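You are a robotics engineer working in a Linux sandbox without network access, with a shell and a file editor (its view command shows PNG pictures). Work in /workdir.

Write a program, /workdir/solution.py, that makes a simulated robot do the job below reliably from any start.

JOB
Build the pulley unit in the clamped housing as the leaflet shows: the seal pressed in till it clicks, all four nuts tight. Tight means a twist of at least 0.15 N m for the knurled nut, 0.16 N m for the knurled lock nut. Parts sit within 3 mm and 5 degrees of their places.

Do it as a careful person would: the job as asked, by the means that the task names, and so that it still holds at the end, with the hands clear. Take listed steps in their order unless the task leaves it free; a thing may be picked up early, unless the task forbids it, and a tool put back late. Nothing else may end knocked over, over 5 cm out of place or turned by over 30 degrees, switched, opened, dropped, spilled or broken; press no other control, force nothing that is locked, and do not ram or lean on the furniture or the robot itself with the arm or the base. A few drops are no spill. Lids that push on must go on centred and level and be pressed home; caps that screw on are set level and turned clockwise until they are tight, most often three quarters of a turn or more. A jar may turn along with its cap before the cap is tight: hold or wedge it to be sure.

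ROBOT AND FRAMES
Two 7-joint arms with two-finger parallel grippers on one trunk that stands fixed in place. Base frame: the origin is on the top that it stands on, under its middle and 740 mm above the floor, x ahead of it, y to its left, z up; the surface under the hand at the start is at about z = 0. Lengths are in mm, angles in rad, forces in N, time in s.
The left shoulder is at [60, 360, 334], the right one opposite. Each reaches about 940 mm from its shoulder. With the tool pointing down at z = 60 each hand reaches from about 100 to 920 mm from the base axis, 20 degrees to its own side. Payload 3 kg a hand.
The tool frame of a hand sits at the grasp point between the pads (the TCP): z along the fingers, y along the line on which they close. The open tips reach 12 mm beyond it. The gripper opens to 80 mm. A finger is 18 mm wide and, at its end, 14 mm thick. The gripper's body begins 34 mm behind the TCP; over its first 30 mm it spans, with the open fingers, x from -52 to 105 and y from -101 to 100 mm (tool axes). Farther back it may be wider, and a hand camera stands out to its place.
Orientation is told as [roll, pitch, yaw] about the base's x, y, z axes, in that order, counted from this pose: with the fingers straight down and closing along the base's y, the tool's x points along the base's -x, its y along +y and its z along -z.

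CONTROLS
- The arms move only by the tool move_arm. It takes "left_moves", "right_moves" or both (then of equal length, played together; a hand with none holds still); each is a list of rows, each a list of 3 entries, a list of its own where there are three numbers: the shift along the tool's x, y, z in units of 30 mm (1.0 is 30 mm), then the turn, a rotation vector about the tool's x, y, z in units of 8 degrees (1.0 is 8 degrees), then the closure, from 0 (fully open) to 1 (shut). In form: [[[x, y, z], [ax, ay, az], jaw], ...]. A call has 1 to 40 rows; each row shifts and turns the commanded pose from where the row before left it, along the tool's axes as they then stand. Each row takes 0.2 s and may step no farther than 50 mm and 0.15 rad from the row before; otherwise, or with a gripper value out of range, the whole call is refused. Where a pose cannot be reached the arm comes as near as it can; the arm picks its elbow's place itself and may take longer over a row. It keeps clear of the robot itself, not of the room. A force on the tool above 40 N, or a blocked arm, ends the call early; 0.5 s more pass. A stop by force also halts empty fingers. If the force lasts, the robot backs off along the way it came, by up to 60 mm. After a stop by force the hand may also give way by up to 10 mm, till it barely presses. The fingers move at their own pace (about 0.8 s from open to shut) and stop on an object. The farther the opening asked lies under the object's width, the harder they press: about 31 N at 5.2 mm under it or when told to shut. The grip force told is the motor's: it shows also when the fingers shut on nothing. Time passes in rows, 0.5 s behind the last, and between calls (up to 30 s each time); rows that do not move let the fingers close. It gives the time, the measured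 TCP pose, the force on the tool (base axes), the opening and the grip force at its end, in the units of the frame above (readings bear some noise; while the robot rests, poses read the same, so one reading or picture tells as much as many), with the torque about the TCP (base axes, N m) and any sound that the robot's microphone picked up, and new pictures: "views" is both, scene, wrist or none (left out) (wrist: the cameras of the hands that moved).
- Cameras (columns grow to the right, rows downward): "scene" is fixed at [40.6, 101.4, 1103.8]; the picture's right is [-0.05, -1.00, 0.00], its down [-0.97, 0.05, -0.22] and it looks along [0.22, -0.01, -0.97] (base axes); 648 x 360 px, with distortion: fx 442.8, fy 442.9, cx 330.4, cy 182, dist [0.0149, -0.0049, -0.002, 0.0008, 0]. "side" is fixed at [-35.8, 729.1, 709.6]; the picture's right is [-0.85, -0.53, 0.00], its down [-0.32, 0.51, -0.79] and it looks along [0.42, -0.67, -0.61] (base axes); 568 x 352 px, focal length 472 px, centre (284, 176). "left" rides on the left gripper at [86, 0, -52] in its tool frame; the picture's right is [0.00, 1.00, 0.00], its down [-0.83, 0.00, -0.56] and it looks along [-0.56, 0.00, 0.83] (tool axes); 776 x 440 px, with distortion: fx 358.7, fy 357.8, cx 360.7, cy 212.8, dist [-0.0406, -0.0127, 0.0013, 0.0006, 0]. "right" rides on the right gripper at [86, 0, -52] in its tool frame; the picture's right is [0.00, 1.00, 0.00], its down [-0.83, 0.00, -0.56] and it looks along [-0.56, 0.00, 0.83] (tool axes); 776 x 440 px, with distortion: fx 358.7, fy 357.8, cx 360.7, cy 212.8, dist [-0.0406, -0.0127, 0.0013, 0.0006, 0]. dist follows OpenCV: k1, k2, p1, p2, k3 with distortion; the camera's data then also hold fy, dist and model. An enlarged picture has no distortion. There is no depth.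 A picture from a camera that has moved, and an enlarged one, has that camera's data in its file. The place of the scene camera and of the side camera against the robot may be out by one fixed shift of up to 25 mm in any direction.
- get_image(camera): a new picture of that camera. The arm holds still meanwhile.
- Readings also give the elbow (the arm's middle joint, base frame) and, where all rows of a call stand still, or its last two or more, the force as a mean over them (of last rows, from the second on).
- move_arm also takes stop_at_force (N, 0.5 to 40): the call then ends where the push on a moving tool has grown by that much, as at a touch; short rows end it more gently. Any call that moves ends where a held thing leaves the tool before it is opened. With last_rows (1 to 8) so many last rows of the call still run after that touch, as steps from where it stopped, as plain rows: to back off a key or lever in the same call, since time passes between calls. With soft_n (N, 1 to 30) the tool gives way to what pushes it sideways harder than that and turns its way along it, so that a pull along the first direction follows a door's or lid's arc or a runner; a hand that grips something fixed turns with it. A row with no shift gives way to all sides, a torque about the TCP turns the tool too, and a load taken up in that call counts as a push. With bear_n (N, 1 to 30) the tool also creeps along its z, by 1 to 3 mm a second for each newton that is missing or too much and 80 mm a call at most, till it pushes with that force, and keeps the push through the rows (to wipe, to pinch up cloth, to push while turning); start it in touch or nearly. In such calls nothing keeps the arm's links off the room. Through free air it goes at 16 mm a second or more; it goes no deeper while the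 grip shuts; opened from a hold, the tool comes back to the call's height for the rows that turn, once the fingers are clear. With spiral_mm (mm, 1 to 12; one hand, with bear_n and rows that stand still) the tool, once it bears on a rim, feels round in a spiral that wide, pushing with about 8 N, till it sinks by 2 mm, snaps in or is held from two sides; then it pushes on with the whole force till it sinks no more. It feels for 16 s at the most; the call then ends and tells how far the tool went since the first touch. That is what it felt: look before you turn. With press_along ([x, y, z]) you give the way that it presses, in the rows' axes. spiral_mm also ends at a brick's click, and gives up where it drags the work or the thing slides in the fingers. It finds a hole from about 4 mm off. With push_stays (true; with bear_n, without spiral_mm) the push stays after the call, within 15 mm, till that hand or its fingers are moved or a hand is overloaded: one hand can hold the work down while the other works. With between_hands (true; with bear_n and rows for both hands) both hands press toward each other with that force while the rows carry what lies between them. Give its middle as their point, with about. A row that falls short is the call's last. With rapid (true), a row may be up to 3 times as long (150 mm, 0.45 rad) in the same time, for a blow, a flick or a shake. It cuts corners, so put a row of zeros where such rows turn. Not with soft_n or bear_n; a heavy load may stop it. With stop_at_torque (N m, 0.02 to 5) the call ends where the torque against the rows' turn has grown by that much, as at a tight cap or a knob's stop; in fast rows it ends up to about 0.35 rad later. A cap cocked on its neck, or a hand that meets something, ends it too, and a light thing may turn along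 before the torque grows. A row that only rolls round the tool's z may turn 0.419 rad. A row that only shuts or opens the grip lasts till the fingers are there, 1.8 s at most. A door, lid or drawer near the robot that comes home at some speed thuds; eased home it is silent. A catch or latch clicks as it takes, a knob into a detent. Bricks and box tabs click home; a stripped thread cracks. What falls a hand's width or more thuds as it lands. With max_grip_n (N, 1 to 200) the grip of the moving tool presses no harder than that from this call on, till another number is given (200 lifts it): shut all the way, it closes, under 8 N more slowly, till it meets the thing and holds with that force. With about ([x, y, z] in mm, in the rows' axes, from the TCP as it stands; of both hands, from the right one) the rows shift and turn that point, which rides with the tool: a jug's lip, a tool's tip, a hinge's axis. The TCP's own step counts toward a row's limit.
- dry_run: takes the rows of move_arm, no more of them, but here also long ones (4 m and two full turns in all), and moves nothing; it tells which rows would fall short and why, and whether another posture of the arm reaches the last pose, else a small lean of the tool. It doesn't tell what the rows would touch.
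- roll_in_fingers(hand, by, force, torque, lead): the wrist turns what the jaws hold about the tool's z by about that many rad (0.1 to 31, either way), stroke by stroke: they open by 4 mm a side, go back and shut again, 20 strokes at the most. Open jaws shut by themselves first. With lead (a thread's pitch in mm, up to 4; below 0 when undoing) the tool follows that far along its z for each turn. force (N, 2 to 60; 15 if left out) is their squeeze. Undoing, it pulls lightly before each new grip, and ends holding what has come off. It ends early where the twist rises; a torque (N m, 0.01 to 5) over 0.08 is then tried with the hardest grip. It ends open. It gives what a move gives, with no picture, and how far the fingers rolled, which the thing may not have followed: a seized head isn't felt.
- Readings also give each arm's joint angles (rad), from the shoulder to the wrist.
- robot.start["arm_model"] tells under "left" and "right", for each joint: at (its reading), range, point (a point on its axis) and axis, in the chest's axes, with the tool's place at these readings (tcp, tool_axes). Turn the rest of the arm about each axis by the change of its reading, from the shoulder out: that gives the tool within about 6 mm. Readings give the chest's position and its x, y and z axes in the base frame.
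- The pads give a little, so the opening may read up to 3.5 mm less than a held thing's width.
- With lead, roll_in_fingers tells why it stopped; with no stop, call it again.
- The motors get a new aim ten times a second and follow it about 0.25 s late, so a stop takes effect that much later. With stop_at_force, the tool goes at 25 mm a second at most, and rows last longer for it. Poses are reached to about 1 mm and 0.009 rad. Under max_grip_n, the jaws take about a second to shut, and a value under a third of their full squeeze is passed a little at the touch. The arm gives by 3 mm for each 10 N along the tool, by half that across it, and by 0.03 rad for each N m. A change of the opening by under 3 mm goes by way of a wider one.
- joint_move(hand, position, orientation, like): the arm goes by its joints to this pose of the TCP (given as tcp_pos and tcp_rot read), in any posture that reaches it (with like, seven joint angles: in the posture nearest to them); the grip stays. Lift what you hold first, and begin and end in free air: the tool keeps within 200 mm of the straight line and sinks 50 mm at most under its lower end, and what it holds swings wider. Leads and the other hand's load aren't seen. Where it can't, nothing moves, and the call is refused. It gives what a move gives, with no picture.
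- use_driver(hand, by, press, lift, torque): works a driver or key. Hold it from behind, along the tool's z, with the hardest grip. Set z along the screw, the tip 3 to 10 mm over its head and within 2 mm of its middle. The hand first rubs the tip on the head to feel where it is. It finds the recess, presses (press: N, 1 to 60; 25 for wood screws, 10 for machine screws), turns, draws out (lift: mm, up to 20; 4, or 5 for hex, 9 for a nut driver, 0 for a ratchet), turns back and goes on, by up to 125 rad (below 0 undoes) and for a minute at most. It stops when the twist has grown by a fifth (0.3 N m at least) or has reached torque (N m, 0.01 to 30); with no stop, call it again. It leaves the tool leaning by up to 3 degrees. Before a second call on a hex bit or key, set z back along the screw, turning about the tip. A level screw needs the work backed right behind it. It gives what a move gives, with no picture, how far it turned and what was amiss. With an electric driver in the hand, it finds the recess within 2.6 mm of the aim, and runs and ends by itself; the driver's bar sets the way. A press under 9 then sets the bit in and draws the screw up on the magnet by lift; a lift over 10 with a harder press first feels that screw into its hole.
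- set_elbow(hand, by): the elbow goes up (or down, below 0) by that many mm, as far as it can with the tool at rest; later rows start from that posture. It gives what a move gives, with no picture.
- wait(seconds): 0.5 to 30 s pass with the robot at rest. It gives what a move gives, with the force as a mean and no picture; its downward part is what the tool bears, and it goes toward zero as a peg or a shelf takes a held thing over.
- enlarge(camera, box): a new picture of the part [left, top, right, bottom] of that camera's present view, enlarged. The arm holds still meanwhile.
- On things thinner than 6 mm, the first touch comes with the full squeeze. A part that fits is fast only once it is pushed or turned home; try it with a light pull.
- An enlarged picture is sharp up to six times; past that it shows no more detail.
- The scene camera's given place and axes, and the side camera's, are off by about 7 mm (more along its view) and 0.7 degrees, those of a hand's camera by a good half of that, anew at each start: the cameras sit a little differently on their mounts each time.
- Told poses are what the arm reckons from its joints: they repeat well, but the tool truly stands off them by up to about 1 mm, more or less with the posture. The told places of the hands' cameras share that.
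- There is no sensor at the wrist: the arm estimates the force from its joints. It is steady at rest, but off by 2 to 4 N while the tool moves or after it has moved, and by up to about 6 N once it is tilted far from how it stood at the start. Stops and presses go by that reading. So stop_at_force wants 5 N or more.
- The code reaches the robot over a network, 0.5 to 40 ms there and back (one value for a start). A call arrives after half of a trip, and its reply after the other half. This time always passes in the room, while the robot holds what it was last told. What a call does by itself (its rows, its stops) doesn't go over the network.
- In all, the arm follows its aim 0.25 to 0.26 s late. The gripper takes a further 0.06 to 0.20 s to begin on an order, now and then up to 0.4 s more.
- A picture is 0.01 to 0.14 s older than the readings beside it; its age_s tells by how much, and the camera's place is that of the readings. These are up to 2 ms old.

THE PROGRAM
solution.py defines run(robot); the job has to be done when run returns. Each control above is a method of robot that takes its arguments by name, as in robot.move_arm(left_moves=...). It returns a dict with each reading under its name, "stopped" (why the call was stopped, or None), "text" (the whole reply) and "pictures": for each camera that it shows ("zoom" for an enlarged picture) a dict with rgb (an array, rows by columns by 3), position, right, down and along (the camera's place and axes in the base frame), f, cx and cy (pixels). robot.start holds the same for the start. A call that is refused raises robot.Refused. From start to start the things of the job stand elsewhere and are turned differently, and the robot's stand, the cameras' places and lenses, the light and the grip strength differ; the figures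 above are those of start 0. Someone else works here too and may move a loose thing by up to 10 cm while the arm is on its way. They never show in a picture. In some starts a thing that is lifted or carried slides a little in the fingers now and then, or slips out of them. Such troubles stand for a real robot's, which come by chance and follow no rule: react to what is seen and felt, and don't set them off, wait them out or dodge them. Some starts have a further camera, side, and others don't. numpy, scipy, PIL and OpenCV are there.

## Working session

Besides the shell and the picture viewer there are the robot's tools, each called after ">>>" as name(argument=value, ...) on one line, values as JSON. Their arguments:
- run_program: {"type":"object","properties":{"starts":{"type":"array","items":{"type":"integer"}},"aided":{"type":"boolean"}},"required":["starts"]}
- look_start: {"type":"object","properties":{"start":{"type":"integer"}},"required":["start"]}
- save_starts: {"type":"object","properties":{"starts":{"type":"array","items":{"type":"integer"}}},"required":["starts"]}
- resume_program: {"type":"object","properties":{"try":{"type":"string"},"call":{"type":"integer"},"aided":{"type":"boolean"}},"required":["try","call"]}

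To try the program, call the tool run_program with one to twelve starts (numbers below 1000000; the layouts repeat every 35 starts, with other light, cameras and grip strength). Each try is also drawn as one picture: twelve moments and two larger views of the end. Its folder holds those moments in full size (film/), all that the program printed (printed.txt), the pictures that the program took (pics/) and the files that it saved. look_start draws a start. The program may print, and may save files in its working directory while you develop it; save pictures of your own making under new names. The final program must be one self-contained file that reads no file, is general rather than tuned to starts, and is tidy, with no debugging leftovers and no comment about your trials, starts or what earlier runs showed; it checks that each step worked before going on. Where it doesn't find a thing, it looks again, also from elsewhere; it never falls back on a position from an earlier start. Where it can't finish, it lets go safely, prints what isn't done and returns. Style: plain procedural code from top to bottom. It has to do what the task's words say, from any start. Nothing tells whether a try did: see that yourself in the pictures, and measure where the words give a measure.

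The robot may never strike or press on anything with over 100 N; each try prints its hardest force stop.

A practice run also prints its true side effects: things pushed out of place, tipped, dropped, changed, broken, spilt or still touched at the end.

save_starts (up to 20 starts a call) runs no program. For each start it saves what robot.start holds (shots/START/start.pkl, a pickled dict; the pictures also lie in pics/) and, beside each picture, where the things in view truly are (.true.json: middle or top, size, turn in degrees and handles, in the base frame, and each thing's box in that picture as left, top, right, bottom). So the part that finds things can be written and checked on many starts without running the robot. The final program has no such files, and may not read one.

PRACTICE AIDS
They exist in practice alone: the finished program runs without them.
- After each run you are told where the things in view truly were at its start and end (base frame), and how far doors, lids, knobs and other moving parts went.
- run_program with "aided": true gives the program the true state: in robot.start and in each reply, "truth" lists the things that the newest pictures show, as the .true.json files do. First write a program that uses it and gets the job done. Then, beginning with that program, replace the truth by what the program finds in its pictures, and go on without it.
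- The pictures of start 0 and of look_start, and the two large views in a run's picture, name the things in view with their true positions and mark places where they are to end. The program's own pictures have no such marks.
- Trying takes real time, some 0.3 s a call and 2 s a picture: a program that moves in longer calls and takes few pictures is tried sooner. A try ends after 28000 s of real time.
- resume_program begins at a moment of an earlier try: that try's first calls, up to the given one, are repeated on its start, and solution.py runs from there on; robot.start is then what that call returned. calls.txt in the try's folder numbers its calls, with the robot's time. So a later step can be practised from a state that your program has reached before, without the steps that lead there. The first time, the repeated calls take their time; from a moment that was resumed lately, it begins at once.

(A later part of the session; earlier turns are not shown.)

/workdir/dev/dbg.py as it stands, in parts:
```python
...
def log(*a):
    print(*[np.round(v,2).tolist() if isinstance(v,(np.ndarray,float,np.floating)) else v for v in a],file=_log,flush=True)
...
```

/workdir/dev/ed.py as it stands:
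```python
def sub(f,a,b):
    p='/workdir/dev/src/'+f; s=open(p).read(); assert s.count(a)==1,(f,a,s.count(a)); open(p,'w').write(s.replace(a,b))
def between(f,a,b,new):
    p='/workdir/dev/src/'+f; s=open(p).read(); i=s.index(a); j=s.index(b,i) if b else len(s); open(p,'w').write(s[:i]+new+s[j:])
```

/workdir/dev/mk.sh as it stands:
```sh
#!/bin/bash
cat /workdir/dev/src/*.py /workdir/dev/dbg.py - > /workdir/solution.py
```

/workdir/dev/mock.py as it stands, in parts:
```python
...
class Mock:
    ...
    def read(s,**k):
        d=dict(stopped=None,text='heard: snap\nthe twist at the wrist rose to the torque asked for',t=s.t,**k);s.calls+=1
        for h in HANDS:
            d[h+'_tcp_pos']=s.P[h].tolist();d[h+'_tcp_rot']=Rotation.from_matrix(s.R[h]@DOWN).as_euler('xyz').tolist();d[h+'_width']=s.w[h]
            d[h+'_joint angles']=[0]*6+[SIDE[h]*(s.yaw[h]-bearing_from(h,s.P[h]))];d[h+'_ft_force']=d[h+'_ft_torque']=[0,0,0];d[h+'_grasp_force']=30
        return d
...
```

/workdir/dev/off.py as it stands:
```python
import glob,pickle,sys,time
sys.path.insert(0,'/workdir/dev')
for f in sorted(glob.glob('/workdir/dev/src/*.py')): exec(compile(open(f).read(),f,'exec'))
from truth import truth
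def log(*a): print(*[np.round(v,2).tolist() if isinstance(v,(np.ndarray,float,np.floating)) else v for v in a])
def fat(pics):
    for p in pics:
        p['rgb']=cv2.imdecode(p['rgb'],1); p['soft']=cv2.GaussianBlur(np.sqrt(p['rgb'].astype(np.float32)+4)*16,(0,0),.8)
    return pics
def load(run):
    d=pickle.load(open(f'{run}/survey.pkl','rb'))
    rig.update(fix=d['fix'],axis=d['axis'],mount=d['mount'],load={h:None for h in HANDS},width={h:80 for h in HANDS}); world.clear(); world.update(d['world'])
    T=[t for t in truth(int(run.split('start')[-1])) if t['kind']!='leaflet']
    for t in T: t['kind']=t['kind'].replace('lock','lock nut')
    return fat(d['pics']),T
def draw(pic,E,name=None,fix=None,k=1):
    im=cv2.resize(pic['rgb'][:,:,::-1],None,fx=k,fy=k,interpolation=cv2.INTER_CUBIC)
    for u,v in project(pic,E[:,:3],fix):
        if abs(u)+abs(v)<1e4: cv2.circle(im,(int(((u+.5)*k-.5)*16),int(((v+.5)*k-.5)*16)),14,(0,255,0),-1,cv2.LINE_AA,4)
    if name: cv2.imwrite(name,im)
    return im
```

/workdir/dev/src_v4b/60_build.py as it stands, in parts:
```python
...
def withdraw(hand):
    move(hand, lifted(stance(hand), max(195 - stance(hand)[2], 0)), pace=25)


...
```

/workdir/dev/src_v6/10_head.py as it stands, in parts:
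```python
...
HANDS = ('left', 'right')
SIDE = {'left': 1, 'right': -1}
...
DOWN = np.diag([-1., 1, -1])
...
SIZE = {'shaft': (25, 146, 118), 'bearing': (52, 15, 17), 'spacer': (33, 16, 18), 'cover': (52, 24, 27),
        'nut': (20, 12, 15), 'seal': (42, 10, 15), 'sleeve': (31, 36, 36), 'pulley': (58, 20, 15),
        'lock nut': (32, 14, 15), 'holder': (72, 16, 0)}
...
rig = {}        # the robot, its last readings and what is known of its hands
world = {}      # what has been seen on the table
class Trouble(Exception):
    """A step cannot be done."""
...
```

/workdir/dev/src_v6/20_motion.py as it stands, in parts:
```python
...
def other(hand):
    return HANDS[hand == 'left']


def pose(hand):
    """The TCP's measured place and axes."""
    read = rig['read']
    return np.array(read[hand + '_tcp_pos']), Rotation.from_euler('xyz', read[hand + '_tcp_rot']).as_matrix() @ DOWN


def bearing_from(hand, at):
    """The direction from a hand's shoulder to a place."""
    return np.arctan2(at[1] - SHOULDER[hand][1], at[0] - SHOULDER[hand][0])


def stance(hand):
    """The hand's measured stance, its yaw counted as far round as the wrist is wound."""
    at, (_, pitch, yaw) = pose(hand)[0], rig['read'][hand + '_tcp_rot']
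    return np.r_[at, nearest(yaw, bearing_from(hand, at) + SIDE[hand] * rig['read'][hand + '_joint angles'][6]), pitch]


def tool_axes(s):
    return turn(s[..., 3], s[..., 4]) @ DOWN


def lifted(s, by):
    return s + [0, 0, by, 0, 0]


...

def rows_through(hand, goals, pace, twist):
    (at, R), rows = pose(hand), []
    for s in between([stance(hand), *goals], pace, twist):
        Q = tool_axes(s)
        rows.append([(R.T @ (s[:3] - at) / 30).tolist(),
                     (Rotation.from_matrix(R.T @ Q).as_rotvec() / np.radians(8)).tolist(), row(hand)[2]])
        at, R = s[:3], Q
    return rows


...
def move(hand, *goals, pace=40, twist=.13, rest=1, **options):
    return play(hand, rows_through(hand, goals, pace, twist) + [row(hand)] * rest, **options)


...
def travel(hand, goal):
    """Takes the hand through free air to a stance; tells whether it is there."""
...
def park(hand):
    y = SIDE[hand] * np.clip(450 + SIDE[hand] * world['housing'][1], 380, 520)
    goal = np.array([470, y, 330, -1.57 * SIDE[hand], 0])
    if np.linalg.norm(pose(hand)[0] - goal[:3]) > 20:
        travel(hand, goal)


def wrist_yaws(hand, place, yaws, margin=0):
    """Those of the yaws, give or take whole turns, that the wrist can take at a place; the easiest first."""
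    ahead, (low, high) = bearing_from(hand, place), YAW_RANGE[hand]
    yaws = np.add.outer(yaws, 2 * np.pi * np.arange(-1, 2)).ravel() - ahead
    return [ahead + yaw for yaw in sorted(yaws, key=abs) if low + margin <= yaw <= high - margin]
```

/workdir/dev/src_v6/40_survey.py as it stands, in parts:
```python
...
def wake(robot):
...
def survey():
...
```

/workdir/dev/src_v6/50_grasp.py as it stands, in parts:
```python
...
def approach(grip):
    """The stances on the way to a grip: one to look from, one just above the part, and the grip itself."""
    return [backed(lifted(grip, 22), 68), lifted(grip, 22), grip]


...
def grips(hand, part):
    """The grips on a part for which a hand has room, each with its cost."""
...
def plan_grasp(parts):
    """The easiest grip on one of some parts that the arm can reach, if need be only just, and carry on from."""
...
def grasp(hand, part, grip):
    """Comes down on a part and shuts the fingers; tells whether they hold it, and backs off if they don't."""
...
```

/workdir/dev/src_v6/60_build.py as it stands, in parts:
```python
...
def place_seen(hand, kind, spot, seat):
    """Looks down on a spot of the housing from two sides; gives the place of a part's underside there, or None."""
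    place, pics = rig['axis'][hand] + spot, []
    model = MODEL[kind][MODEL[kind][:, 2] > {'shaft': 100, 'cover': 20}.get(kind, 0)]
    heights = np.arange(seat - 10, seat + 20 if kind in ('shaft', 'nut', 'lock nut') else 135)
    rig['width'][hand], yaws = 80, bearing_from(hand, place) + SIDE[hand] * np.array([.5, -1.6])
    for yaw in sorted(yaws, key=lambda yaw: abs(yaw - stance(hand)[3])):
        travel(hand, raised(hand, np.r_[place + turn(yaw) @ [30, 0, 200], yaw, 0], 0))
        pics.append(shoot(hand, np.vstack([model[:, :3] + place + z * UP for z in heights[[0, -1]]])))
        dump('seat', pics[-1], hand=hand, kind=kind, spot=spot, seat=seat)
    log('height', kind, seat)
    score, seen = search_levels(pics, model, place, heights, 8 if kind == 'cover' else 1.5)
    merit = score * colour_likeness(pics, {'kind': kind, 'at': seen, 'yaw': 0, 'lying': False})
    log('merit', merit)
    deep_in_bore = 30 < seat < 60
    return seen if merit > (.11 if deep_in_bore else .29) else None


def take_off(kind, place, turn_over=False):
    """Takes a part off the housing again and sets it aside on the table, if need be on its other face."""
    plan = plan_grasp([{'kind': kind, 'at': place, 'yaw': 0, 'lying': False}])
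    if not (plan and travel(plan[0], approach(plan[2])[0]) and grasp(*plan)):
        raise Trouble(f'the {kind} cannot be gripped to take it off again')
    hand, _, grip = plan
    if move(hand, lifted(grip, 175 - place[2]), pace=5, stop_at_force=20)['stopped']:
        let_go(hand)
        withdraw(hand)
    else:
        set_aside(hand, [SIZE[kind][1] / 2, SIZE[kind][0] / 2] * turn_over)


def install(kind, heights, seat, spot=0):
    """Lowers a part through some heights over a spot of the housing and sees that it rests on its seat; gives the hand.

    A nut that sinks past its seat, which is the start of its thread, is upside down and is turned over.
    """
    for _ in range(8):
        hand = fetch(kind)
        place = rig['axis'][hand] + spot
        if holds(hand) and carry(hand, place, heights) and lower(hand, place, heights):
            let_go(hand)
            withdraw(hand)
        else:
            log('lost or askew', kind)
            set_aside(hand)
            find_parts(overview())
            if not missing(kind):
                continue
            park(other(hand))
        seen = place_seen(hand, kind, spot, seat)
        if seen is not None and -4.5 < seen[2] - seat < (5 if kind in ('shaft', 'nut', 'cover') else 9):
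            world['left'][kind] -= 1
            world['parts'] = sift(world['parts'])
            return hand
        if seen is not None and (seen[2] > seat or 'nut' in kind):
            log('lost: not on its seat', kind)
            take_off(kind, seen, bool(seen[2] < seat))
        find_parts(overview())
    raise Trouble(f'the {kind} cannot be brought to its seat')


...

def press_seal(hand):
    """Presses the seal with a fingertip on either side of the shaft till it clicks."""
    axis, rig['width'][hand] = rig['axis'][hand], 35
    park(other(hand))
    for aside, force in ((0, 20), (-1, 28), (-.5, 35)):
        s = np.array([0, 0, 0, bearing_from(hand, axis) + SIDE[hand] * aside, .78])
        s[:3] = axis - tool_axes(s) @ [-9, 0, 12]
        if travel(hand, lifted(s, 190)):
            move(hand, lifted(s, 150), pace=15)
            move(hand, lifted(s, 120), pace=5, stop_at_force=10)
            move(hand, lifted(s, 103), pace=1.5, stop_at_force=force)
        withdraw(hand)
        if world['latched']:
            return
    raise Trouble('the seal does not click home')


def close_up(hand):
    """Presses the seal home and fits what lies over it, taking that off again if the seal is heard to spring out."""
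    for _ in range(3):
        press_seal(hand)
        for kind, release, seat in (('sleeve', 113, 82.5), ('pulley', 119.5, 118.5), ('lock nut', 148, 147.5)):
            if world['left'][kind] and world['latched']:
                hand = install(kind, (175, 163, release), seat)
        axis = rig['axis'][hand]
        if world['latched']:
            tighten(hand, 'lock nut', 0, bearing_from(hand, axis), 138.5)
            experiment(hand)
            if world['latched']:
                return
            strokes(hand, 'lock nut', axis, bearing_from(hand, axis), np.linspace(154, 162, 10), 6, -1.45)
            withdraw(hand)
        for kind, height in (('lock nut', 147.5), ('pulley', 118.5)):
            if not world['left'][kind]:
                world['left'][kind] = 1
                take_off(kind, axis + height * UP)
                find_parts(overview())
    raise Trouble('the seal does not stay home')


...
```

```bash
cd /workdir; python - <<'E'
exec(open('dev/ed.py').read())
between('60_build.py','def press_seal(hand):','def close_up(hand):','''def press_seal(hand):
    for aside, force in ((0, 20), (-1, 28), (-.5, 35)):
        press(hand, 112, aside, force)
        if world['latched']:
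            return
    raise Trouble('the seal does not click home')


''')
between('60_build.py','def take_off(kind','    hand, _, grip = plan\n    if move(hand, lifted(grip, 175','''def press(hand, top, aside, force):
    """Presses on the ring whose top is at some height, with a fingertip on either side of the shaft."""
    axis, rig['width'][hand] = rig['axis'][hand], 35
    s = np.array([0, 0, 0, bearing_from(hand, axis) + SIDE[hand] * aside, .78])
    s[:3] = axis - tool_axes(s) @ [-9, 0, 12]
    park(other(hand))
    if travel(hand, lifted(s, 190)):
        move(hand, lifted(s, 150), pace=15)
        move(hand, lifted(s, top + 8), pace=5, stop_at_force=10)
        move(hand, lifted(s, top - 9), pace=1.5, stop_at_force=force)
    withdraw(hand)


def take_off(kind, place, turn_over=False):
    """Takes a part off the housing again and sets it aside on the table, if need be on its other face."""
    for _ in range(3):
        plan = plan_grasp([{'kind': kind, 'at': place, 'yaw': 0, 'lying': False}])
        if plan and travel(plan[0], approach(plan[2])[0]) and grasp(*plan):
            break
    else:
        raise Trouble(f'the {kind} cannot be gripped to take it off again')
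''')
sub('60_build.py','''        seen = place_seen(hand, kind, spot, seat)
        if seen is not None and -4.5''','''        seen = place_seen(hand, kind, spot, seat)
        for aside in (0, -1, .5):
            if kind == 'bearing' and seen is not None and 76.5 < seen[2] < 92:
                press(hand, 99, aside, 12)
                seen = place_seen(hand, kind, spot, seat)
        if seen is not None and -4.5''')
sub('60_build.py','''    A nut that sinks past its seat,''','''    A bearing that is caught in the mouth of the bore is pressed on lightly till it drops.
    A nut that sinks past its seat,''')
E
dev/mk.sh <<'E'
def run(robot):
    wake(robot)
    survey()
    world['left']['shaft']=0
    hand='left'
    seen=place_seen(hand,'bearing',0,36.5); log('seen',seen)
    for h in HANDS:
        for c,_,_,s in sorted(grips(h,{'kind':'bearing','at':seen,'yaw':0,'lying':False}),key=lambda o:o[0])[:5]: log('grip',h,c,s)
    for aside in (0,-1,.5):
        if seen is not None and 76.5<seen[2]<92:
            press(hand,99,aside,12)
            seen=place_seen(hand,'bearing',0,36.5); log('seen',seen)
    park(hand)
E
```

```text
(no output)
```

>>> resume_program(try="runs/042_start231", call=103)

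```text
start 231: the program crashed; ended at 327 s after 102 calls; force stops 2, the hardest at 57 N; side effects: pressed on the robot itself with the arm or base; picture: runs/043_start231/film.png
truly, at the start (base frame, mm): shaft middle [533.0, 244.0, 73.0], turned 124.0 degrees; ball bearing middle [225.0, 125.0, 8.0], turned -76.0 degrees; ball bearing middle [426.0, 306.0, 8.0], turned -176.0 degrees; brass spacer middle [458.0, -17.0, 8.0], turned -133.0 degrees; blue cover middle [401.0, -235.0, 12.0], turned -13.0 degrees; black sleeve middle [225.0, -307.0, 18.0], turned 160.0 degrees; belt pulley middle [289.0, 393.0, 10.0], turned 122.0 degrees; knurled nut middle [286.0, -386.0, 6.0], turned -106.0 degrees; knurled nut middle [304.0, -152.0, 6.0], turned -92.0 degrees; knurled nut middle [376.0, -346.0, 6.0], turned -29.0 degrees; shaft seal middle [253.0, -221.0, 5.0], turned -66.0 degrees; knurled lock nut middle [357.0, -493.0, 7.0], turned -45.0 degrees; leaflet middle [646.0, -35.0, 133.0], turned -85.0 degrees; shaft holder middle [420.0, 149.0, 8.0], turned -90.0 degrees
truly, at the end (base frame, mm): shaft middle [315.0, -26.0, 85.0], turned 0.0 degrees; ball bearing middle [225.0, 125.0, 8.0], turned -76.0 degrees; ball bearing middle [315.0, -26.0, 92.0], turned 141.0 degrees; brass spacer middle [458.0, -17.0, 8.0], turned -133.0 degrees; blue cover middle [401.0, -235.0, 12.0], turned -13.0 degrees; black sleeve middle [225.0, -307.0, 18.0], turned 160.0 degrees; knurled nut middle [286.0, -386.0, 6.0], turned -106.0 degrees; knurled nut middle [304.0, -152.0, 6.0], turned -92.0 degrees; knurled nut middle [376.0, -346.0, 6.0], turned -29.0 degrees; shaft seal middle [253.0, -221.0, 5.0], turned -66.0 degrees; knurled lock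 nut middle [357.0, -493.0, 7.0], turned -45.0 degrees; leaflet middle [646.0, -35.0, 133.0], turned -85.0 degrees; shaft holder middle [420.0, 149.0, 8.0], turned -90.0 degrees
Traceback (most recent call last):
  File "solution.py", line 1094, in run
    press(hand,99,aside,12)
    ~~~~~^^^^^^^^^^^^^^^^^^
  File "solution.py", line 902, in press
    park(other(hand))
    ~~~~^^^^^^^^^^^^^
  File "solution.py", line 314, in park
    travel(hand, goal)
    ~~~~~~^^^^^^^^^^^^
  File "solution.py", line 304, in travel
    reply = move(hand, *route(hand, stance(hand), goal), rest=2)
  File "solution.py", line 207, in move
    return play(hand, rows_through(hand, goals, pace, twist) + [row(hand)] * rest, **options)
  File "solution.py", line 200, in play
    reply = act('move_arm', **{hand + '_moves': rows[i:i + 40]}, **options)
  File "solution.py", line 1067, in act
    r=_act(control,**k);_n[0]+=1
  File "solution.py", line 125, in act
    reply = getattr(rig['robot'], control)(**arguments)
Refused: row 1 steps farther than a row can; nothing moved
```

```bash
cd /workdir; grep -v "pic$" runs/043_start231/log.txt | grep -v "^part" | cut -c1-240 | tail -24
python - <<'E'
exec(open('/workdir/dev/ed.py').read())
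import glob
f=[p.split('/')[-1] for p in glob.glob('/workdir/dev/src/*.py') if 'def rows_through' in open(p).read()][0]
sub(f,'''    (at, R), rows = pose(hand), []
    for s in between([stance(hand), *goals], pace, twist):
        Q = tool_axes(s)
''','''    """Rows from the measured pose through some stances; any sideways lean is taken out little by little."""
    (at, R), lean, rows = pose(hand), rig['read'][hand + '_tcp_rot'][0], []
    for s in between([stance(hand), *goals], pace, twist):
        lean -= np.clip(lean, -.02, .02)
        Q = Rotation.from_euler('xyz', [lean, s[4], s[3]]).as_matrix() @ DOWN
''')
sub('60_build.py','''                continue
            park(other(hand))
''','''                continue
''')
sub('60_build.py','''    for yaw in sorted(yaws, key=lambda yaw: abs(yaw - stance(hand)[3])):
''','''    park(other(hand))
    for yaw in sorted(yaws, key=lambda yaw: abs(yaw - stance(hand)[3])):
''')
E
dev/mk.sh <<'E'
def run(robot):
    wake(robot)
    survey()
    world['left']['shaft']=0
    hand='left'
    seen=place_seen(hand,'bearing',0,36.5); log('seen',seen)
    for h in HANDS:
        for c,_,_,s in sorted(grips(h,{'kind':'bearing','at':seen,'yaw':0,'lying':False}),key=lambda o:o[0])[:5]: log('grip',h,c,s)
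    for aside in (0,-1,.5):
        if seen is not None and 76.5<seen[2]<92:
            press(hand,99,aside,12)
            seen=place_seen(hand,'bearing',0,36.5); log('seen',seen)
    park(hand)
E
```

```text
    #82 304 move l [382.9, 31.3, 245.7, -2.28, 0.01] F[5.8, -4.1, 3.5] T0.2 w80.0/0.0 left hand out of reach, approached as far as the arm can: row 2 (row 2: the arm would meet the other arm; short by 32.0 mm and 0.07 rad)
    #84 306 move l [382.1, 31.1, 245.1, -2.27, 0.01] F[6.5, -2.0, 3.6] T0.25 w80.0/0.1 left hand out of reach, approached as far as the arm can: row 2 (row 2: the arm would meet the other arm; short by 6.0 mm and 0.122 rad)
    #85 306 move l [382.6, 30.7, 245.4, -2.28, 0.01] F[4.6, 1.4, 2.6] T0.13 w80.0/0.0 left hand out of reach, approached as far as the arm can: row 2 (row 2: the arm would meet the other arm; short by 7.0 mm and 0.122 rad)
    #86 307 move l [382.6, 30.8, 245.4, -2.28, 0.01] F[4.7, 0.3, 2.8] T0.17 w80.0/0.0 left hand out of reach, approached as far as the arm can: row 2 (row 2: the arm would meet the other arm; short by 7.0 mm and 0.122 rad)
height bearing 36.5
level 81.5 0.53 [-1.5, -0.5, 81.5]
merit 0.43
seen [311.49, -26.6, 81.5]
    #88 309 move r [343.8, -62.1, 203.6, 3.93, 0.01] F[-2.3, 0.5, -0.7] T-0.24 w80.0/0.1 stopped in row 4 (right hand): the force on the tool passed its limit at 54 N (the readings are from after the stop) (hand on the other arm); the comma
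    #89 311 move l [393.5, 18.1, 253.5, -2.27, 0.02] F[17.9, -10.6, 2.6] T0.12 w39.6/10.6 left hand out of reach, approached as far as the arm can: row 2 (row 2: the arm would meet the other arm; short by 12.0 mm and 0.105 rad)
    #90 313 move l [397.2, 9.1, 256.2, -2.31, 0.02] F[13.0, -8.7, -2.1] T-0.11 w40.4/15.0 left hand out of reach, approached as far as the arm can: row 2 (row 2: the arm would meet the other arm; short by 15.0 mm and 0.122 rad) the left for
    #91 315 move l [401.0, -16.0, 263.3, -2.38, 0.08] F[21.5, -15.6, 1.0] T0.09 w40.8/16.3 the left forearm leant on something, up to 136 N hardest press of base, trunk or arm so far: 131 N stopped in row 1 (left hand): the arm was blocked 
    #92 317 move l [422.0, -16.1, 271.1, -2.37, 0.11] F[-0.8, -1.3, -1.4] T0.2 w34.4/0.1 the left forearm leant on something, up to 237 N hardest press of base, trunk or arm so far: 233 N stopped in row 1 (right hand): the arm was blocked; 
    #93 320 move l [422.0, -16.0, 271.6, -2.37, 0.11] F[-0.9, -0.7, 1.5] T0.11 w34.4/0.1 the left forearm leant on something, up to 5 N hardest press of base, trunk or arm so far: 233 N
    #94 322 move l [397.4, -22.9, 259.5, -2.4, 0.07] F[6.9, 4.4, 12.5] T0.45 w80.0/0.0 left hand out of reach, approached as far as the arm can: row 2 (row 2: the arm would meet the other arm; short by 5.0 mm and 0.0 rad) hardest press of b
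    #95 322 move l [397.4, -22.9, 259.5, -2.4, 0.07] F[7.1, 4.2, 12.3] T0.43 w80.0/0.0 left hand out of reach, approached as far as the arm can: row 2 (row 2: the arm would meet the other arm; short by 32.0 mm and 0.052 rad) hardest press o
    #96 323 move l [397.4, -22.9, 259.5, -2.4, 0.07] F[6.9, 4.5, 12.4] T0.47 w80.0/0.2 left hand out of reach, approached as far as the arm can: row 2 (row 2: the arm would meet the other arm; short by 32.0 mm and 0.052 rad) hardest press o
    #98 324 move l [397.4, -22.9, 259.5, -2.4, 0.07] F[6.8, 4.5, 12.5] T0.44 w80.0/0.1 left hand out of reach, approached as far as the arm can: row 2 (row 2: the arm would meet the other arm; short by 6.0 mm and 0.122 rad) hardest press of
    #99 325 move l [397.4, -22.9, 259.5, -2.4, 0.07] F[6.8, 4.3, 12.5] T0.44 w80.0/0.0 left hand out of reach, approached as far as the arm can: row 2 (row 2: the arm would meet the other arm; short by 6.0 mm and 0.122 rad) hardest press of
    #100 326 move l [397.4, -22.9, 259.5, -2.4, 0.07] F[6.7, 4.3, 12.6] T0.47 w80.0/0.0 left hand out of reach, approached as far as the arm can: row 2 (row 2: the arm would meet the other arm; short by 6.0 mm and 0.122 rad) hardest press o
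height bearing 36.5
level 83.5 0.54 [0.25, 0.75, 83.5]
merit 0.33
seen [313.24, -25.35, 83.5]
```

>>> resume_program(try="runs/042_start231", call=103)

```text
start 231: the program ran to its end; ended at 325 s after 81 calls; force stops 0; side effects: none; picture: runs/044_start231/film.png
truly, at the start (base frame, mm): shaft middle [533.0, 244.0, 73.0], turned 124.0 degrees; ball bearing middle [225.0, 125.0, 8.0], turned -76.0 degrees; ball bearing middle [426.0, 306.0, 8.0], turned -176.0 degrees; brass spacer middle [458.0, -17.0, 8.0], turned -133.0 degrees; blue cover middle [401.0, -235.0, 12.0], turned -13.0 degrees; black sleeve middle [225.0, -307.0, 18.0], turned 160.0 degrees; belt pulley middle [289.0, 393.0, 10.0], turned 122.0 degrees; knurled nut middle [286.0, -386.0, 6.0], turned -106.0 degrees; knurled nut middle [304.0, -152.0, 6.0], turned -92.0 degrees; knurled nut middle [376.0, -346.0, 6.0], turned -29.0 degrees; shaft seal middle [253.0, -221.0, 5.0], turned -66.0 degrees; knurled lock nut middle [357.0, -493.0, 7.0], turned -45.0 degrees; leaflet middle [646.0, -35.0, 133.0], turned -85.0 degrees; shaft holder middle [420.0, 149.0, 8.0], turned -90.0 degrees
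truly, at the end (base frame, mm): shaft middle [315.0, -26.0, 85.0], turned -1.0 degrees; ball bearing middle [225.0, 125.0, 8.0], turned -76.0 degrees; ball bearing middle [315.0, -26.0, 44.0], turned 143.0 degrees; brass spacer middle [458.0, -17.0, 8.0], turned -133.0 degrees; blue cover middle [401.0, -235.0, 12.0], turned -13.0 degrees; black sleeve middle [225.0, -307.0, 18.0], turned 160.0 degrees; belt pulley middle [289.0, 393.0, 10.0], turned 122.0 degrees; knurled nut middle [286.0, -386.0, 6.0], turned -106.0 degrees; knurled nut middle [304.0, -152.0, 6.0], turned -92.0 degrees; knurled nut middle [376.0, -346.0, 6.0], turned -29.0 degrees; shaft seal middle [253.0, -221.0, 5.0], turned -66.0 degrees; knurled lock nut middle [357.0, -493.0, 7.0], turned -45.0 degrees; shaft holder middle [420.0, 149.0, 8.0], turned -90.0 degrees
```

```bash
cd /workdir; grep -v "pic$" runs/044_start231/log.txt | grep -v "^part" | cut -c1-200 | tail -34; echo; grep -l "out of reach" runs/0[23]*/log.txt | head -30; grep -h "out of reach" runs/0[23]*/log.txt | cut -c1-230 | head -30; grep -n "park(" dev/src/*.py
```

```text
    #61 254 move r [312.8, -26.6, 185.1, 1.32, -0.0] F[-2.0, 0.7, -0.7] T-0.07 w80.0/0.1
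    #63 258 move r [312.4, -27.0, 184.5, 2.82, 0.0] F[-0.4, 0.9, -0.4] T-0.04 w80.0/0.0
    #65 261 move r [313.2, -25.9, 184.7, 4.12, 0.0] F[0.8, 0.2, -1.3] T-0.03 w80.0/0.1
cal right [-1.42, -2.7, -4.84, -0.03, -0.03, -1.0, 313.86, -25.83, -0.39, -0.29] 0.71
fixtures 0.5 [312.5, -25.0, 0.0] 0.37 [550.0, -44.0, 0.0] 0.09
    #67 284 move r [469.4, -476.8, 330.5, 1.57, 0.0] F[0.1, 0.7, -1.6] T-0.04 w80.0/0.0
    #68 289 move l [288.1, -42.8, 199.3, -2.58, 0.0] F[-0.7, -1.7, 0.0] T0.2 w80.0/0.0
    #70 294 move l [339.8, -40.7, 198.7, -0.5, 0.0] F[-1.2, -2.2, -0.8] T0.09 w80.0/0.1
height bearing 36.5
level 84.5 0.53 [0.0, -0.25, 84.5]
merit 0.37
seen [312.85, -26.39, 84.5]
grip left 112.13 [309.55, -30.15, 103.96, -2.29, 0.38]
grip left 112.67 [312.85, -26.39, 104.22, -2.19, 0.45]
grip left 113.1 [309.94, -30.46, 103.96, -2.19, 0.38]
grip left 113.57 [312.85, -26.39, 104.22, -2.09, 0.45]
grip left 114.07 [310.36, -30.73, 103.96, -2.09, 0.38]
grip right 108.55 [312.85, -26.39, 104.22, 0.92, 0.45]
grip right 109.84 [312.85, -26.39, 104.22, 1.02, 0.45]
grip right 110.42 [312.85, -26.39, 104.39, 0.92, 0.52]
grip right 111.1 [312.85, -26.39, 104.22, 1.12, 0.45]
grip right 111.71 [312.85, -26.39, 104.39, 1.02, 0.52]
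    #72 303 move l [314.3, -27.2, 205.0, -0.99, 0.78] F[1.1, -4.2, 0.5] T0.03 w35.2/0.2
    #73 305 move l [313.6, -28.1, 165.0, -1.0, 0.78] F[-0.9, -2.5, 1.6] T0.18 w35.2/0.0
    #74 307 move l [313.9, -27.6, 122.0, -0.99, 0.78] F[0.0, -1.6, 2.4] T0.1 w35.2/0.0
    #75 310 move l [314.6, -28.3, 104.6, -0.99, 0.78] F[0.4, -2.3, 1.7] T0.07 w35.2/0.1
    #76 312 move l [314.5, -28.3, 195.4, -1.0, 0.78] F[-2.3, -2.7, -2.7] T-0.19 w35.2/0.0
    #77 315 move l [339.4, -40.0, 200.1, -0.48, 0.0] F[-2.3, -1.1, -1.9] T0.15 w80.0/0.0
    #79 320 move l [286.9, -41.3, 199.5, -2.6, 0.0] F[1.1, -3.0, 0.3] T0.05 w80.0/0.1
height bearing 36.5
level 35.5 0.57 [0.5, -0.5, 35.5]
merit 0.14
seen [313.35, -26.64, 35.5]
    #81 325 move l [470.2, 423.7, 330.2, -1.57, -0.0] F[-2.7, -0.9, 1.0] T0.17 w80.0/0.0

runs/023_start43/log.txt
runs/023_start46/log.txt
runs/024_start88/log.txt
runs/025_start12/log.txt
runs/027_start118/log.txt
runs/027_start132/log.txt
runs/031_start149/log.txt
runs/034_start149/log.txt
runs/036_start206/log.txt
    #273 731 move r [320.5, -356.5, 54.6, 0.01, 0.15] F[-0.5, -1.8, 1.0] w47.0/0.1 right hand out of reach, approached as far as the arm can: row 2 (row 2: the arm would meet the robot's body; short by 5.0 mm and 0.0 rad)
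    #115 146 move r [181.8, 292.3, 203.0, 2.18, -0.07] F[-1.2, 1.0, -6.2] w24.8/25.0 right hand out of reach, approached as far as the arm can: row 2 (row 2: the arm would meet the other arm; short by 13.0 mm and 0.0 rad)
    #325 809 move r [216.3, -522.1, 53.4, -0.8, 0.3] F[-0.6, -1.4, 0.9] w47.4/0.0 right hand out of reach, approached as far as the arm can: row 3 (row 3: the arm would meet the robot's body; short by 4.0 mm and 0.0 rad)
    #80 136 move l [171.6, 118.5, 181.2, 0.94, 0.15] F[-1.8, 1.2, -4.2] w24.6/26.0 left hand out of reach, approached as far as the arm can: row 5 (row 5: joint 2, 4 at its end (1 is at the shoulder); short by 4.0 mm and 0.035 rad
    #81 136 move l [172.0, 117.6, 179.2, 0.94, 0.16] F[-1.1, 0.9, -5.2] w24.6/26.0 left hand out of reach, approached as far as the arm can: row 1 (row 1: joint 2, 4 at its end (1 is at the shoulder); short by 4.0 mm and 0.017 rad
    #344 1011 move r [306.0, -114.8, 202.5, 1.53, 0.4] F[-2.4, 0.3, -1.9] w35.6/0.1 right hand out of reach, approached as far as the arm can: row 9 (row 9: the arm would meet the robot's body; short by 2.0 mm and 0.122 rad)
    #231 679 move r [253.9, -244.9, 51.9, 0.54, 0.3] F[0.2, 1.1, 0.0] w32.7/0.1 right hand out of reach, approached as far as the arm can: row 12 (row 12: the arm would meet the robot's body; short by 3.0 mm and 0.0 rad)
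    #171 975 move r [389.1, -279.7, 100.9, 0.25, -0.42] F[2.1, 0.8, -0.5] T0.18 w79.9/0.0 right hand out of reach, approached as far as the arm can: row 12 (row 12: joint 4, 6 at its end (1 is at the shoulder); short by 6.0 mm and
    #172 976 move r [387.2, -279.6, 102.2, 0.24, -0.42] F[1.6, 1.2, -1.2] T0.03 w79.9/0.1 right hand out of reach, approached as far as the arm can: row 3 (row 3: joint 4, 6 at its end (1 is at the shoulder); short by 5.0 mm and 0
    #173 978 move r [387.4, -278.1, 102.5, 0.25, -0.42] F[2.1, 2.9, 0.0] T0.08 w79.9/0.0 right hand out of reach, approached as far as the arm can: row 3 (row 3: joint 4, 6 at its end (1 is at the shoulder); short by 5.0 mm and 0.
    #473 1554 move r [381.1, -340.3, 19.8, 0.06, -0.28] F[2.0, 1.1, -0.2] T0.26 w40.3/0.0 right hand out of reach, approached as far as the arm can: row 5 (row 5: joint 6 at its end (1 is at the shoulder); short by 1.0 mm and 0.07
    #475 1556 move r [381.1, -339.9, 21.4, 0.06, -0.29] F[2.2, 0.5, -0.8] T0.05 w31.0/21.8 right hand out of reach, approached as far as the arm can: row 1 (row 1: joint 4, 6 at its end (1 is at the shoulder); short by 6.0 mm and 
    #516 1078 move l [321.0, -264.6, 149.0, -1.28, 0.58] F[-1.5, 0.9, -3.4] T0.07 w80.0/0.0 left hand out of reach, approached as far as the arm can: row 30 (row 30: the arm is stretched; short by 2.0 mm and 0.105 rad)
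    #517 1079 move l [321.6, -264.6, 150.0, -1.27, 0.58] F[1.1, 3.0, -2.1] T0.1 w80.0/0.1 left hand out of reach, approached as far as the arm can: row 2 (row 2: the arm is stretched; short by 3.0 mm and 0.087 rad)
    #518 1080 move l [320.8, -264.0, 149.8, -1.26, 0.58] F[0.7, 2.2, -4.4] T0.13 w80.0/0.1 left hand out of reach, approached as far as the arm can: row 2 (row 2: the arm is stretched; short by 3.0 mm and 0.087 rad)
dev/src/20_motion.py:192:def park(hand):
dev/src/40_survey.py:44:    park(other(hand))
dev/src/50_grasp.py:67:                park(other(hand))
dev/src/60_build.py:62:    park(other(hand))
dev/src/60_build.py:80:    park(other(hand))
dev/src/60_build.py:143:    park(other(hand))
dev/src/60_build.py:234:            park(hand)
```

```bash
cd /workdir; ls -t dev | head -20; ls -t tmp | head -20; ls runs/*/*_seat.pkl | cut -d/ -f2 | uniq -c | tail -50
```

```text
src_v6
final_v6.py
final_v5.py
src_v5
odd.py
mock_stubs.py
src_v4b
closeups.py
calls.py
final_v4.py
final.py
src_v4a
state.py
ed.py
mock.py
dbg.py
src_v3
turns.py
src_v2
seg.sh
sw.png
under.png
state219.pkl
s219.py
s229.py
absent.pkl
absent.py
close219.png
close.png
close229.png
cock2.py
cock.py
cov.png
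cov.py
exp2.py
m2.jpg
v.py
c1.txt
c2.txt
l5.py
      9 024_start103
     18 024_start104
     18 024_start71
     18 024_start73
     17 024_start77
     13 024_start81
     15 024_start83
     18 024_start88
     18 024_start89
     17 024_start90
      3 024_start92
     18 024_start94
     32 027_start107
     32 027_start109
     32 027_start110
     32 027_start116
     32 027_start117
     32 027_start118
      2 027_start123
     32 027_start124
     32 027_start127
     32 027_start132
      2 027_start138
     32 027_start139
     32 028_start140
     32 028_start141
     32 028_start143
     32 028_start146
     32 028_start147
     32 028_start148
     18 028_start149
     32 028_start150
     32 028_start155
     32 028_start158
     32 028_start173
      4 029_start149
      2 031_start149
      4 033_start149
     22 034_start149
     32 036_start199
     10 036_start204
     40 036_start206
     32 036_start207
      4 037_start204
     14 038_start204
     14 039_start204
      4 041_start219
      6 043_start231
      4 044_start231
```

```bash
cd /workdir; cat tmp/absent.py; python - <<'E'
import pickle
d=pickle.load(open('/workdir/tmp/absent.pkl','rb'))
print(type(d),len(d)); print(d[:3] if isinstance(d,list) else list(d)[:5])
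E
nproc
```

```text
exec(open('/workdir/dev/off.py').read())
import os,collections
from multiprocessing import Pool
cv2.setNumThreads(1)
log=lambda *a:0
ORDER=[('shaft',12),('bearing',36.5),('spacer',51.5),('bearing',67.5),('cover',83),('seal',102),('sleeve',82.5),('pulley',118.5),('lock nut',147.5)]
def ev(pics,kind,place,seat):
    model = MODEL[kind][MODEL[kind][:, 2] > {'shaft': 100, 'cover': 20}.get(kind, 0)]
    heights = np.arange(seat - 10, seat + 20 if kind in ('shaft', 'nut', 'lock nut') else 135)
    s,at=search_levels(pics,model,place,heights,8 if kind=='cover' else 1.5)
    return s,at[2]-seat,sorted(colour_likeness([p],dict(kind=kind,at=at,yaw=0,lying=False)) for p in pics)
def one(run):
    F=sorted(glob.glob(run+'/*_seat.pkl'));out=[]
    for a,b in zip(F[::2],F[1::2]):
        D=[pickle.load(open(f,'rb')) for f in (a,b)];d=D[0]
        rig.update(d['rig']);pics=fat([d['pic'] for d in D]);place=rig['axis'][d['hand']]+d['spot'];key=(d['kind'],d['seat'])
        out.append((key,'present',*ev(pics,d['kind'],place,d['seat']),a))
        if key in ORDER[:-1]:
            k,s=ORDER[ORDER.index(key)+1];out.append(((k,s),'absent',*ev(pics,k,place,s),a))
        if d['kind']=='cover': out.append((('nut',101.5),'absent',*ev(pics,'nut',place+STUDS[0],101.5),a))
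    return out
if __name__=='__main__':
    R=sum(Pool(min(os.cpu_count(),8)).map(one,sorted(glob.glob('runs/02[78]_*')+glob.glob('runs/036_*'))),[])
    pickle.dump(R,open('tmp/absent.pkl','wb'))
<class 'list'> 609
[(('shaft', 12), 'present', 0.5115886926651001, np.float64(-1.0), [np.float64(0.832818991030931), np.float64(0.8493909368583432)], 'runs/027_start107/0080_seat.pkl'), (('bearing', 36.5), 'absent', 0.117930568754673, np.float64(47.0), [0, 0], 'runs/027_start107/0080_seat.pkl'), (('bearing', 36.5), 'present', 0.5312637090682983, np.float64(-1.0), [np.float64(0.12244822036098409), np.float64(0.3202708618173403)], 'runs/027_start107/0098_seat.pkl')]
2
```

```bash
cd /workdir; python - <<'E'
import pickle,numpy as np,collections
R=pickle.load(open('/workdir/tmp/absent.pkl','rb'))
G=collections.defaultdict(list)
for k,p,s,dz,c,f in R: G[k,p].append((s,s*max(c),dz))
for k in sorted(G):
    a=np.array(G[k]); print(k,len(a),'score %.2f %.2f %.2f'%(a[:,0].min(),np.median(a[:,0]),a[:,0].max()),'merit %.2f %.2f %.2f'%(a[:,1].min(),np.median(a[:,1]),a[:,1].max()),'dz',a[:,2].min(),a[:,2].max())
for key in (('bearing',36.5),('spacer',51.5)):
    for p in('present','absent'):
        print(key,p,sorted([(round(float(m),2),round(s,2),float(z)) for s,m,z in G[key,p]]))
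E
```

```text
(('bearing', 36.5), 'absent') 27 score 0.09 0.12 0.27 merit 0.00 0.00 0.00 dz 42.0 71.0
(('bearing', 36.5), 'present') 25 score 0.48 0.53 0.59 merit 0.17 0.27 0.33 dz -2.0 0.0
(('bearing', 67.5), 'absent') 25 score 0.29 0.34 0.39 merit 0.00 0.10 0.21 dz -10.0 -7.0
(('bearing', 67.5), 'present') 25 score 0.58 0.62 0.64 merit 0.44 0.54 0.62 dz -2.0 0.0
(('cover', 83), 'absent') 25 score 0.37 0.40 0.44 merit 0.05 0.09 0.17 dz -10.0 -6.0
(('cover', 83), 'present') 25 score 0.45 0.65 0.67 merit 0.41 0.63 0.64 dz -1.0 12.0
(('lock nut', 138.5), 'present') 23 score 0.71 0.82 0.87 merit 0.55 0.74 0.85 dz 0.0 1.0
(('lock nut', 147.5), 'absent') 23 score 0.15 0.21 0.24 merit 0.09 0.12 0.16 dz -10.0 -5.0
(('lock nut', 147.5), 'present') 23 score 0.66 0.79 0.84 merit 0.47 0.68 0.83 dz -1.0 1.0
(('nut', 95), 'present') 71 score 0.82 0.91 0.98 merit 0.65 0.86 0.97 dz -1.0 1.0
(('nut', 101.5), 'absent') 25 score 0.13 0.32 0.40 merit 0.00 0.02 0.05 dz -10.0 -8.0
(('nut', 101.5), 'present') 75 score 0.19 0.86 0.98 merit 0.00 0.82 0.97 dz -10.0 0.0
(('pulley', 118.5), 'absent') 23 score 0.19 0.21 0.24 merit 0.05 0.09 0.13 dz -10.0 -5.0
(('pulley', 118.5), 'present') 23 score 0.67 0.75 0.82 merit 0.51 0.67 0.79 dz -1.0 0.0
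(('seal', 102), 'absent') 25 score 0.33 0.37 0.41 merit 0.00 0.00 0.00 dz -10.0 13.0
(('seal', 102), 'present') 23 score 0.51 0.56 0.61 merit 0.40 0.52 0.60 dz -2.0 1.0
(('shaft', 12), 'present') 27 score 0.09 0.53 0.60 merit 0.07 0.43 0.56 dz -6.0 0.0
(('sleeve', 82.5), 'absent') 23 score 0.33 0.36 0.40 merit 0.01 0.10 0.24 dz -8.0 6.0
(('sleeve', 82.5), 'present') 23 score 0.46 0.51 0.54 merit 0.35 0.49 0.52 dz -2.0 6.0
(('spacer', 51.5), 'absent') 25 score 0.37 0.40 0.43 merit 0.02 0.04 0.07 dz -10.0 -8.0
(('spacer', 51.5), 'present') 25 score 0.54 0.56 0.59 merit 0.26 0.41 0.52 dz -3.0 1.0
('bearing', 36.5) present [(0.17, 0.53, -1.0), (0.17, 0.59, -2.0), (0.21, 0.52, -2.0), (0.21, 0.52, 0.0), (0.21, 0.55, 0.0), (0.23, 0.52, -2.0), (0.23, 0.53, -1.0), (0.24, 0.5, 0.0), (0.25, 0.48, -2.0), (0.25, 0.54, 0.0), (0.26, 0.48, 0.0), (0.27, 0.53, 0.0), (0.27, 0.55, -1.0), (0.27, 0.55, -1.0), (0.27, 0.56, 0.0), (0.27, 0.58, -1.0), (0.27, 0.58, -1.0), (0.28, 0.48, -1.0), (0.28, 0.49, 0.0), (0.29, 0.5, 0.0), (0.29, 0.51, 0.0), (0.3, 0.51, 0.0), (0.32, 0.55, -1.0), (0.32, 0.56, -1.0), (0.33, 0.51, -1.0)]
('bearing', 36.5) absent [(0.0, 0.09, 58.0), (0.0, 0.09, 63.0), (0.0, 0.09, 71.0), (0.0, 0.1, 43.0), (0.0, 0.1, 62.0), (0.0, 0.1, 63.0), (0.0, 0.1, 64.0), (0.0, 0.1, 64.0), (0.0, 0.11, 62.0), (0.0, 0.11, 64.0), (0.0, 0.11, 67.0), (0.0, 0.11, 70.0), (0.0, 0.12, 42.0), (0.0, 0.12, 43.0), (0.0, 0.12, 47.0), (0.0, 0.12, 63.0), (0.0, 0.12, 65.0), (0.0, 0.13, 63.0), (0.0, 0.13, 63.0), (0.0, 0.13, 64.0), (0.0, 0.13, 67.0), (0.0, 0.14, 63.0), (0.0, 0.14, 68.0), (0.0, 0.15, 67.0), (0.0, 0.17, 64.0), (0.0, 0.22, 43.0), (0.0, 0.27, 43.0)]
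('spacer', 51.5) present [(0.26, 0.55, -2.0), (0.32, 0.56, 0.0), (0.34, 0.56, 1.0), (0.34, 0.58, -2.0), (0.38, 0.54, -2.0), (0.38, 0.56, -3.0), (0.39, 0.55, -3.0), (0.39, 0.55, -1.0), (0.39, 0.57, -1.0), (0.39, 0.59, -3.0), (0.4, 0.56, -1.0), (0.41, 0.56, -2.0), (0.41, 0.57, -1.0), (0.42, 0.55, -1.0), (0.42, 0.56, -1.0), (0.43, 0.56, 1.0), (0.46, 0.55, -2.0), (0.46, 0.56, 1.0), (0.46, 0.57, -2.0), (0.47, 0.58, -1.0), (0.47, 0.59, -1.0), (0.48, 0.58, 0.0), (0.49, 0.57, -1.0), (0.51, 0.59, 0.0), (0.52, 0.57, -1.0)]
('spacer', 51.5) absent [(0.02, 0.37, -10.0), (0.03, 0.37, -10.0), (0.03, 0.38, -10.0), (0.03, 0.39, -10.0), (0.03, 0.39, -10.0), (0.03, 0.4, -10.0), (0.04, 0.39, -10.0), (0.04, 0.39, -10.0), (0.04, 0.4, -10.0), (0.04, 0.4, -10.0), (0.04, 0.41, -10.0), (0.04, 0.41, -10.0), (0.04, 0.42, -10.0), (0.05, 0.39, -10.0), (0.05, 0.41, -10.0), (0.05, 0.42, -10.0), (0.05, 0.42, -10.0), (0.05, 0.43, -10.0), (0.05, 0.43, -10.0), (0.06, 0.37, -10.0), (0.06, 0.37, -8.0), (0.06, 0.43, -9.0), (0.07, 0.38, -10.0), (0.07, 0.41, -10.0), (0.07, 0.42, -10.0)]
```

```bash
cd /workdir; python - <<'E'
exec(open('/workdir/dev/ed.py').read())
sub('60_build.py','''    deep_in_bore = 30 < seat < 60
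    return seen if merit > (.11 if deep_in_bore else .29) else None
''','''    enough = np.interp(seat + SIZE[kind][1], [52, 82], [.05, .29])      # it is dark deep in the bore
    return seen if merit > enough else None
''')
between('20_motion.py','def park(hand):','def wrist_yaws','''def park(hand):
    """Takes a hand out of the way, to its own side; tells whether it is there."""
    y = SIDE[hand] * np.clip(450 + SIDE[hand] * world['housing'][1], 380, 520)
    goal = np.array([470, y, 330, -1.57 * SIDE[hand], 0])
    for _ in range(2):
        if np.linalg.norm(pose(hand)[0] - goal[:3]) > 20:
            travel(hand, goal)
    return np.linalg.norm(pose(hand)[0] - goal[:3]) < 100


def make_room(hand):
    if not park(other(hand)):
        raise Trouble(f'the {other(hand)} hand cannot be taken out of the way')


''')
import glob
for p in glob.glob('/workdir/dev/src/[456]*.py'):
    s=open(p).read(); open(p,'w').write(s.replace('park(other(hand))','make_room(hand)'))
E
grep -n "make_room\|park(" dev/src/*.py; cat dev/calls.py; for s in 237 239 241; do echo == $s; python dev/calls.py runs/042_start$s </dev/null; done; cat dev/closeups.py
```

```text
dev/src/20_motion.py:192:def park(hand):
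dev/src/20_motion.py:202:def make_room(hand):
dev/src/20_motion.py:203:    if not park(other(hand)):
dev/src/40_survey.py:44:    make_room(hand)
dev/src/50_grasp.py:67:                make_room(hand)
dev/src/60_build.py:62:    make_room(hand)
dev/src/60_build.py:80:    make_room(hand)
dev/src/60_build.py:143:    make_room(hand)
dev/src/60_build.py:234:            park(hand)
import sys,re
# compact view of a try's calls; an overview is shown as one token
L=[l.split() for l in open(sys.argv[1]+'/calls.txt')]
a=int(sys.argv[2]) if len(sys.argv)>2 else 0
s=''.join({'move_arm':'m','enlarge':'e','dry_run':'d','roll_in_fingers':'r'}.get(l[3],'?') for l in L)
i=a;out=[]
while i<len(s):
    m=re.match(r'm{2,3}(meeee){8}',s[i:])
    if m: out.append(f'\n[{i+1} {L[i][1]}s OVERVIEW]'); i+=m.end(); out.append(f'({i+1})')
    else: out.append(s[i]); i+=1
print(''.join(out))
== 237

[1 1.7s OVERVIEW](43)mmemememememmemememememdmemmmmdmmmmmmmmemedmemmmmm
[93 162.8s OVERVIEW](136)mdmemmmmdmemmmmmmemedmemmmmdmemmmmmmememdmemmmmdmemmmmmmemedmemmmmdmemmmmmmemedmemmmmdmemmmmmmememmmmmmmmmmmmmmmrmmemedmemmmmdmemmmmmmmememmmmmmmmmmmmmmmrmmemedmemmmmdmemmmmmmememmmmmmmmmmmmmmmmrmrmmemedmemmmmdmemmmmmmememmmmmmdmemmmmdmemmmmmmememdmemmmmdmemmmmmmememdmemmmmdmemmmmmmememmmmmmmmmmmmmmrmrmmemem
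== 239

[1 1.8s OVERVIEW](43)mmemememememmemememememdmemmmmdmmmmmmmmemedmemmmmdmemmmmmmemedmemmmmdmemmmmmmememdmemmmmdm
[133 242.5s OVERVIEW](176)mdmemmmmdmemmmmmmememdmemmmmdmemmmmmmemedmemmmmdmemmmmmmememmmmmmmmmmmmmmmrmmememdmemmmmdm
[266 560.3s OVERVIEW](309)mmeme
[314 611.9s OVERVIEW](356)mdmememddmmmmmdmmmmmmmm
[379 704.6s OVERVIEW](422)mdmemmmmdmemmmmmmemedmmmmmdmmmmmmmmmmmmm
[462 833.6s OVERVIEW](505)mdmemmmmdmemmmmmmememmmmmmmmmmmmmmmrmmemeddddmemmmmdmemmmmmmmememmmmmmmmmmmmmmmmrmmememdmemmmmdmemmmmmmememmmmmdmemmmmdmemmmmmmememdmemmmmdmemmmmmmememdmemmmmdmemmmmmmememmmmmmmmmmmmmmrmrmmemem
== 241

[1 1.8s OVERVIEW](43)mmemememememmemememememdmemmmmdmmmmmmmmememddmemmmmdmemmmmmmememdmemmmmdmemmmmmmemedmdmemmmmdmemmmmmmememdmemmmmdmemmmmmmemedmemmmmm
[175 345.1s OVERVIEW](218)mdmemmmmdmemmmmmmmememmmmmmmmmmmmmmmrmmemedmemmmmdmemmmmmmememmmmmmmmmmmmmmmrmmemedmemmmmdmemmmmmmmememmmmmmmmmmmmmmmmrmmemedmemmmmdmemmmmmmememmmmmmdmemmmmdm
[376 977.0s OVERVIEW](419)mdmemmmmdmemmmmmmemedmemmmmdmemmmmmmememdmemmmmdmemmmmmmememmmmmmmmmmmmmmrmrmmemem
import sys,re,os,json,cv2,numpy as np
run=sys.argv[1];a=int(sys.argv[2]);b=int(sys.argv[3]) if len(sys.argv)>3 else 9999
L=[l.split() for l in open(run+'/calls.txt')]
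s=''.join({'move_arm':'m','enlarge':'e','dry_run':'d','roll_in_fingers':'r'}.get(l[3],'?') for l in L)
s=re.sub('eeee','....',s)
F=sorted((int(f.split('_')[0]),f) for f in os.listdir(run+'/pics') if f.endswith('zoom.png'))
E=[i+1 for i,l in enumerate(L) if l[3]=='enlarge']
print(len(F),len(E),F[:3],E[:3])
ims=[]
for n,(k,f) in zip(E,F):
    if a<=n<=b and s[n-1]=='e':
        im=cv2.resize(cv2.imread(f'{run}/pics/{f}'),(320,181),interpolation=cv2.INTER_AREA)
        j=json.load(open(f'{run}/pics/{f[:-3]}json'))
        cv2.putText(im,f'{n} {np.round(j.get("position",[0])).astype(int).tolist()}',(3,14),0,.45,(0,255,255),1);ims.append(im)
while len(ims)%4: ims.append(0*ims[0])
cv2.imwrite('tmp/close.png',np.vstack([np.hstack(ims[i:i+4]) for i in range(0,len(ims),4)]))
```

```bash
cd /workdir; python dev/closeups.py runs/042_start239 120 520 </dev/null; cp tmp/close.png tmp/close239.png; python dev/closeups.py runs/042_start234 66 180 </dev/null; python dev/calls.py runs/042_start234 </dev/null; sed -n 84,97p runs/042_start237/calls.txt
```

```text
267 267 [(5, '005_zoom.png'), (6, '006_zoom.png'), (7, '007_zoom.png')] [4, 5, 6]
130 130 [(5, '005_zoom.png'), (6, '006_zoom.png'), (7, '007_zoom.png')] [4, 5, 6]

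[1 2.4s OVERVIEW](43)mmemememememmemememememdmemmmmdmmmmmmmmemedmemmmmm
[93 167.5s OVERVIEW](136)mdmemmmmdmemmmmmmemedmemmmmdmemmmmmmememdmemmmmdmemmmmmmemedmemmmmdmemmmmmmemedmemmmmdmemmmmmmmememmmmmmmmmmmmmmmrmmemedmemmmmdmemmmmmmememmmmmmmmmmmmmmmrmmemedmemmmmdmemmmmmmememmmmmmmmmmmmmmmmrmmememdmemmmmdmemmmmmmememmmmmdmemmmmdmemmmmmmememdmemmmmdmemmmmmmememdmemmmmdmemmmmmmememmmmmmmmmmmmmmrmrmmemem
84 138.4 s enlarge
85 147.7 s dry_run
86 151.2 s move_arm
87 151.3 s enlarge
88 154.8 s move_arm
89 156.5 s move_arm
90 158.0 s move_arm
91 159.5 s move_arm
92 161.3 s move_arm
93 162.8 s move_arm
94 165.5 s move_arm
95 169.0 s move_arm
96 171.5 s move_arm
97 171.5 s enlarge
```

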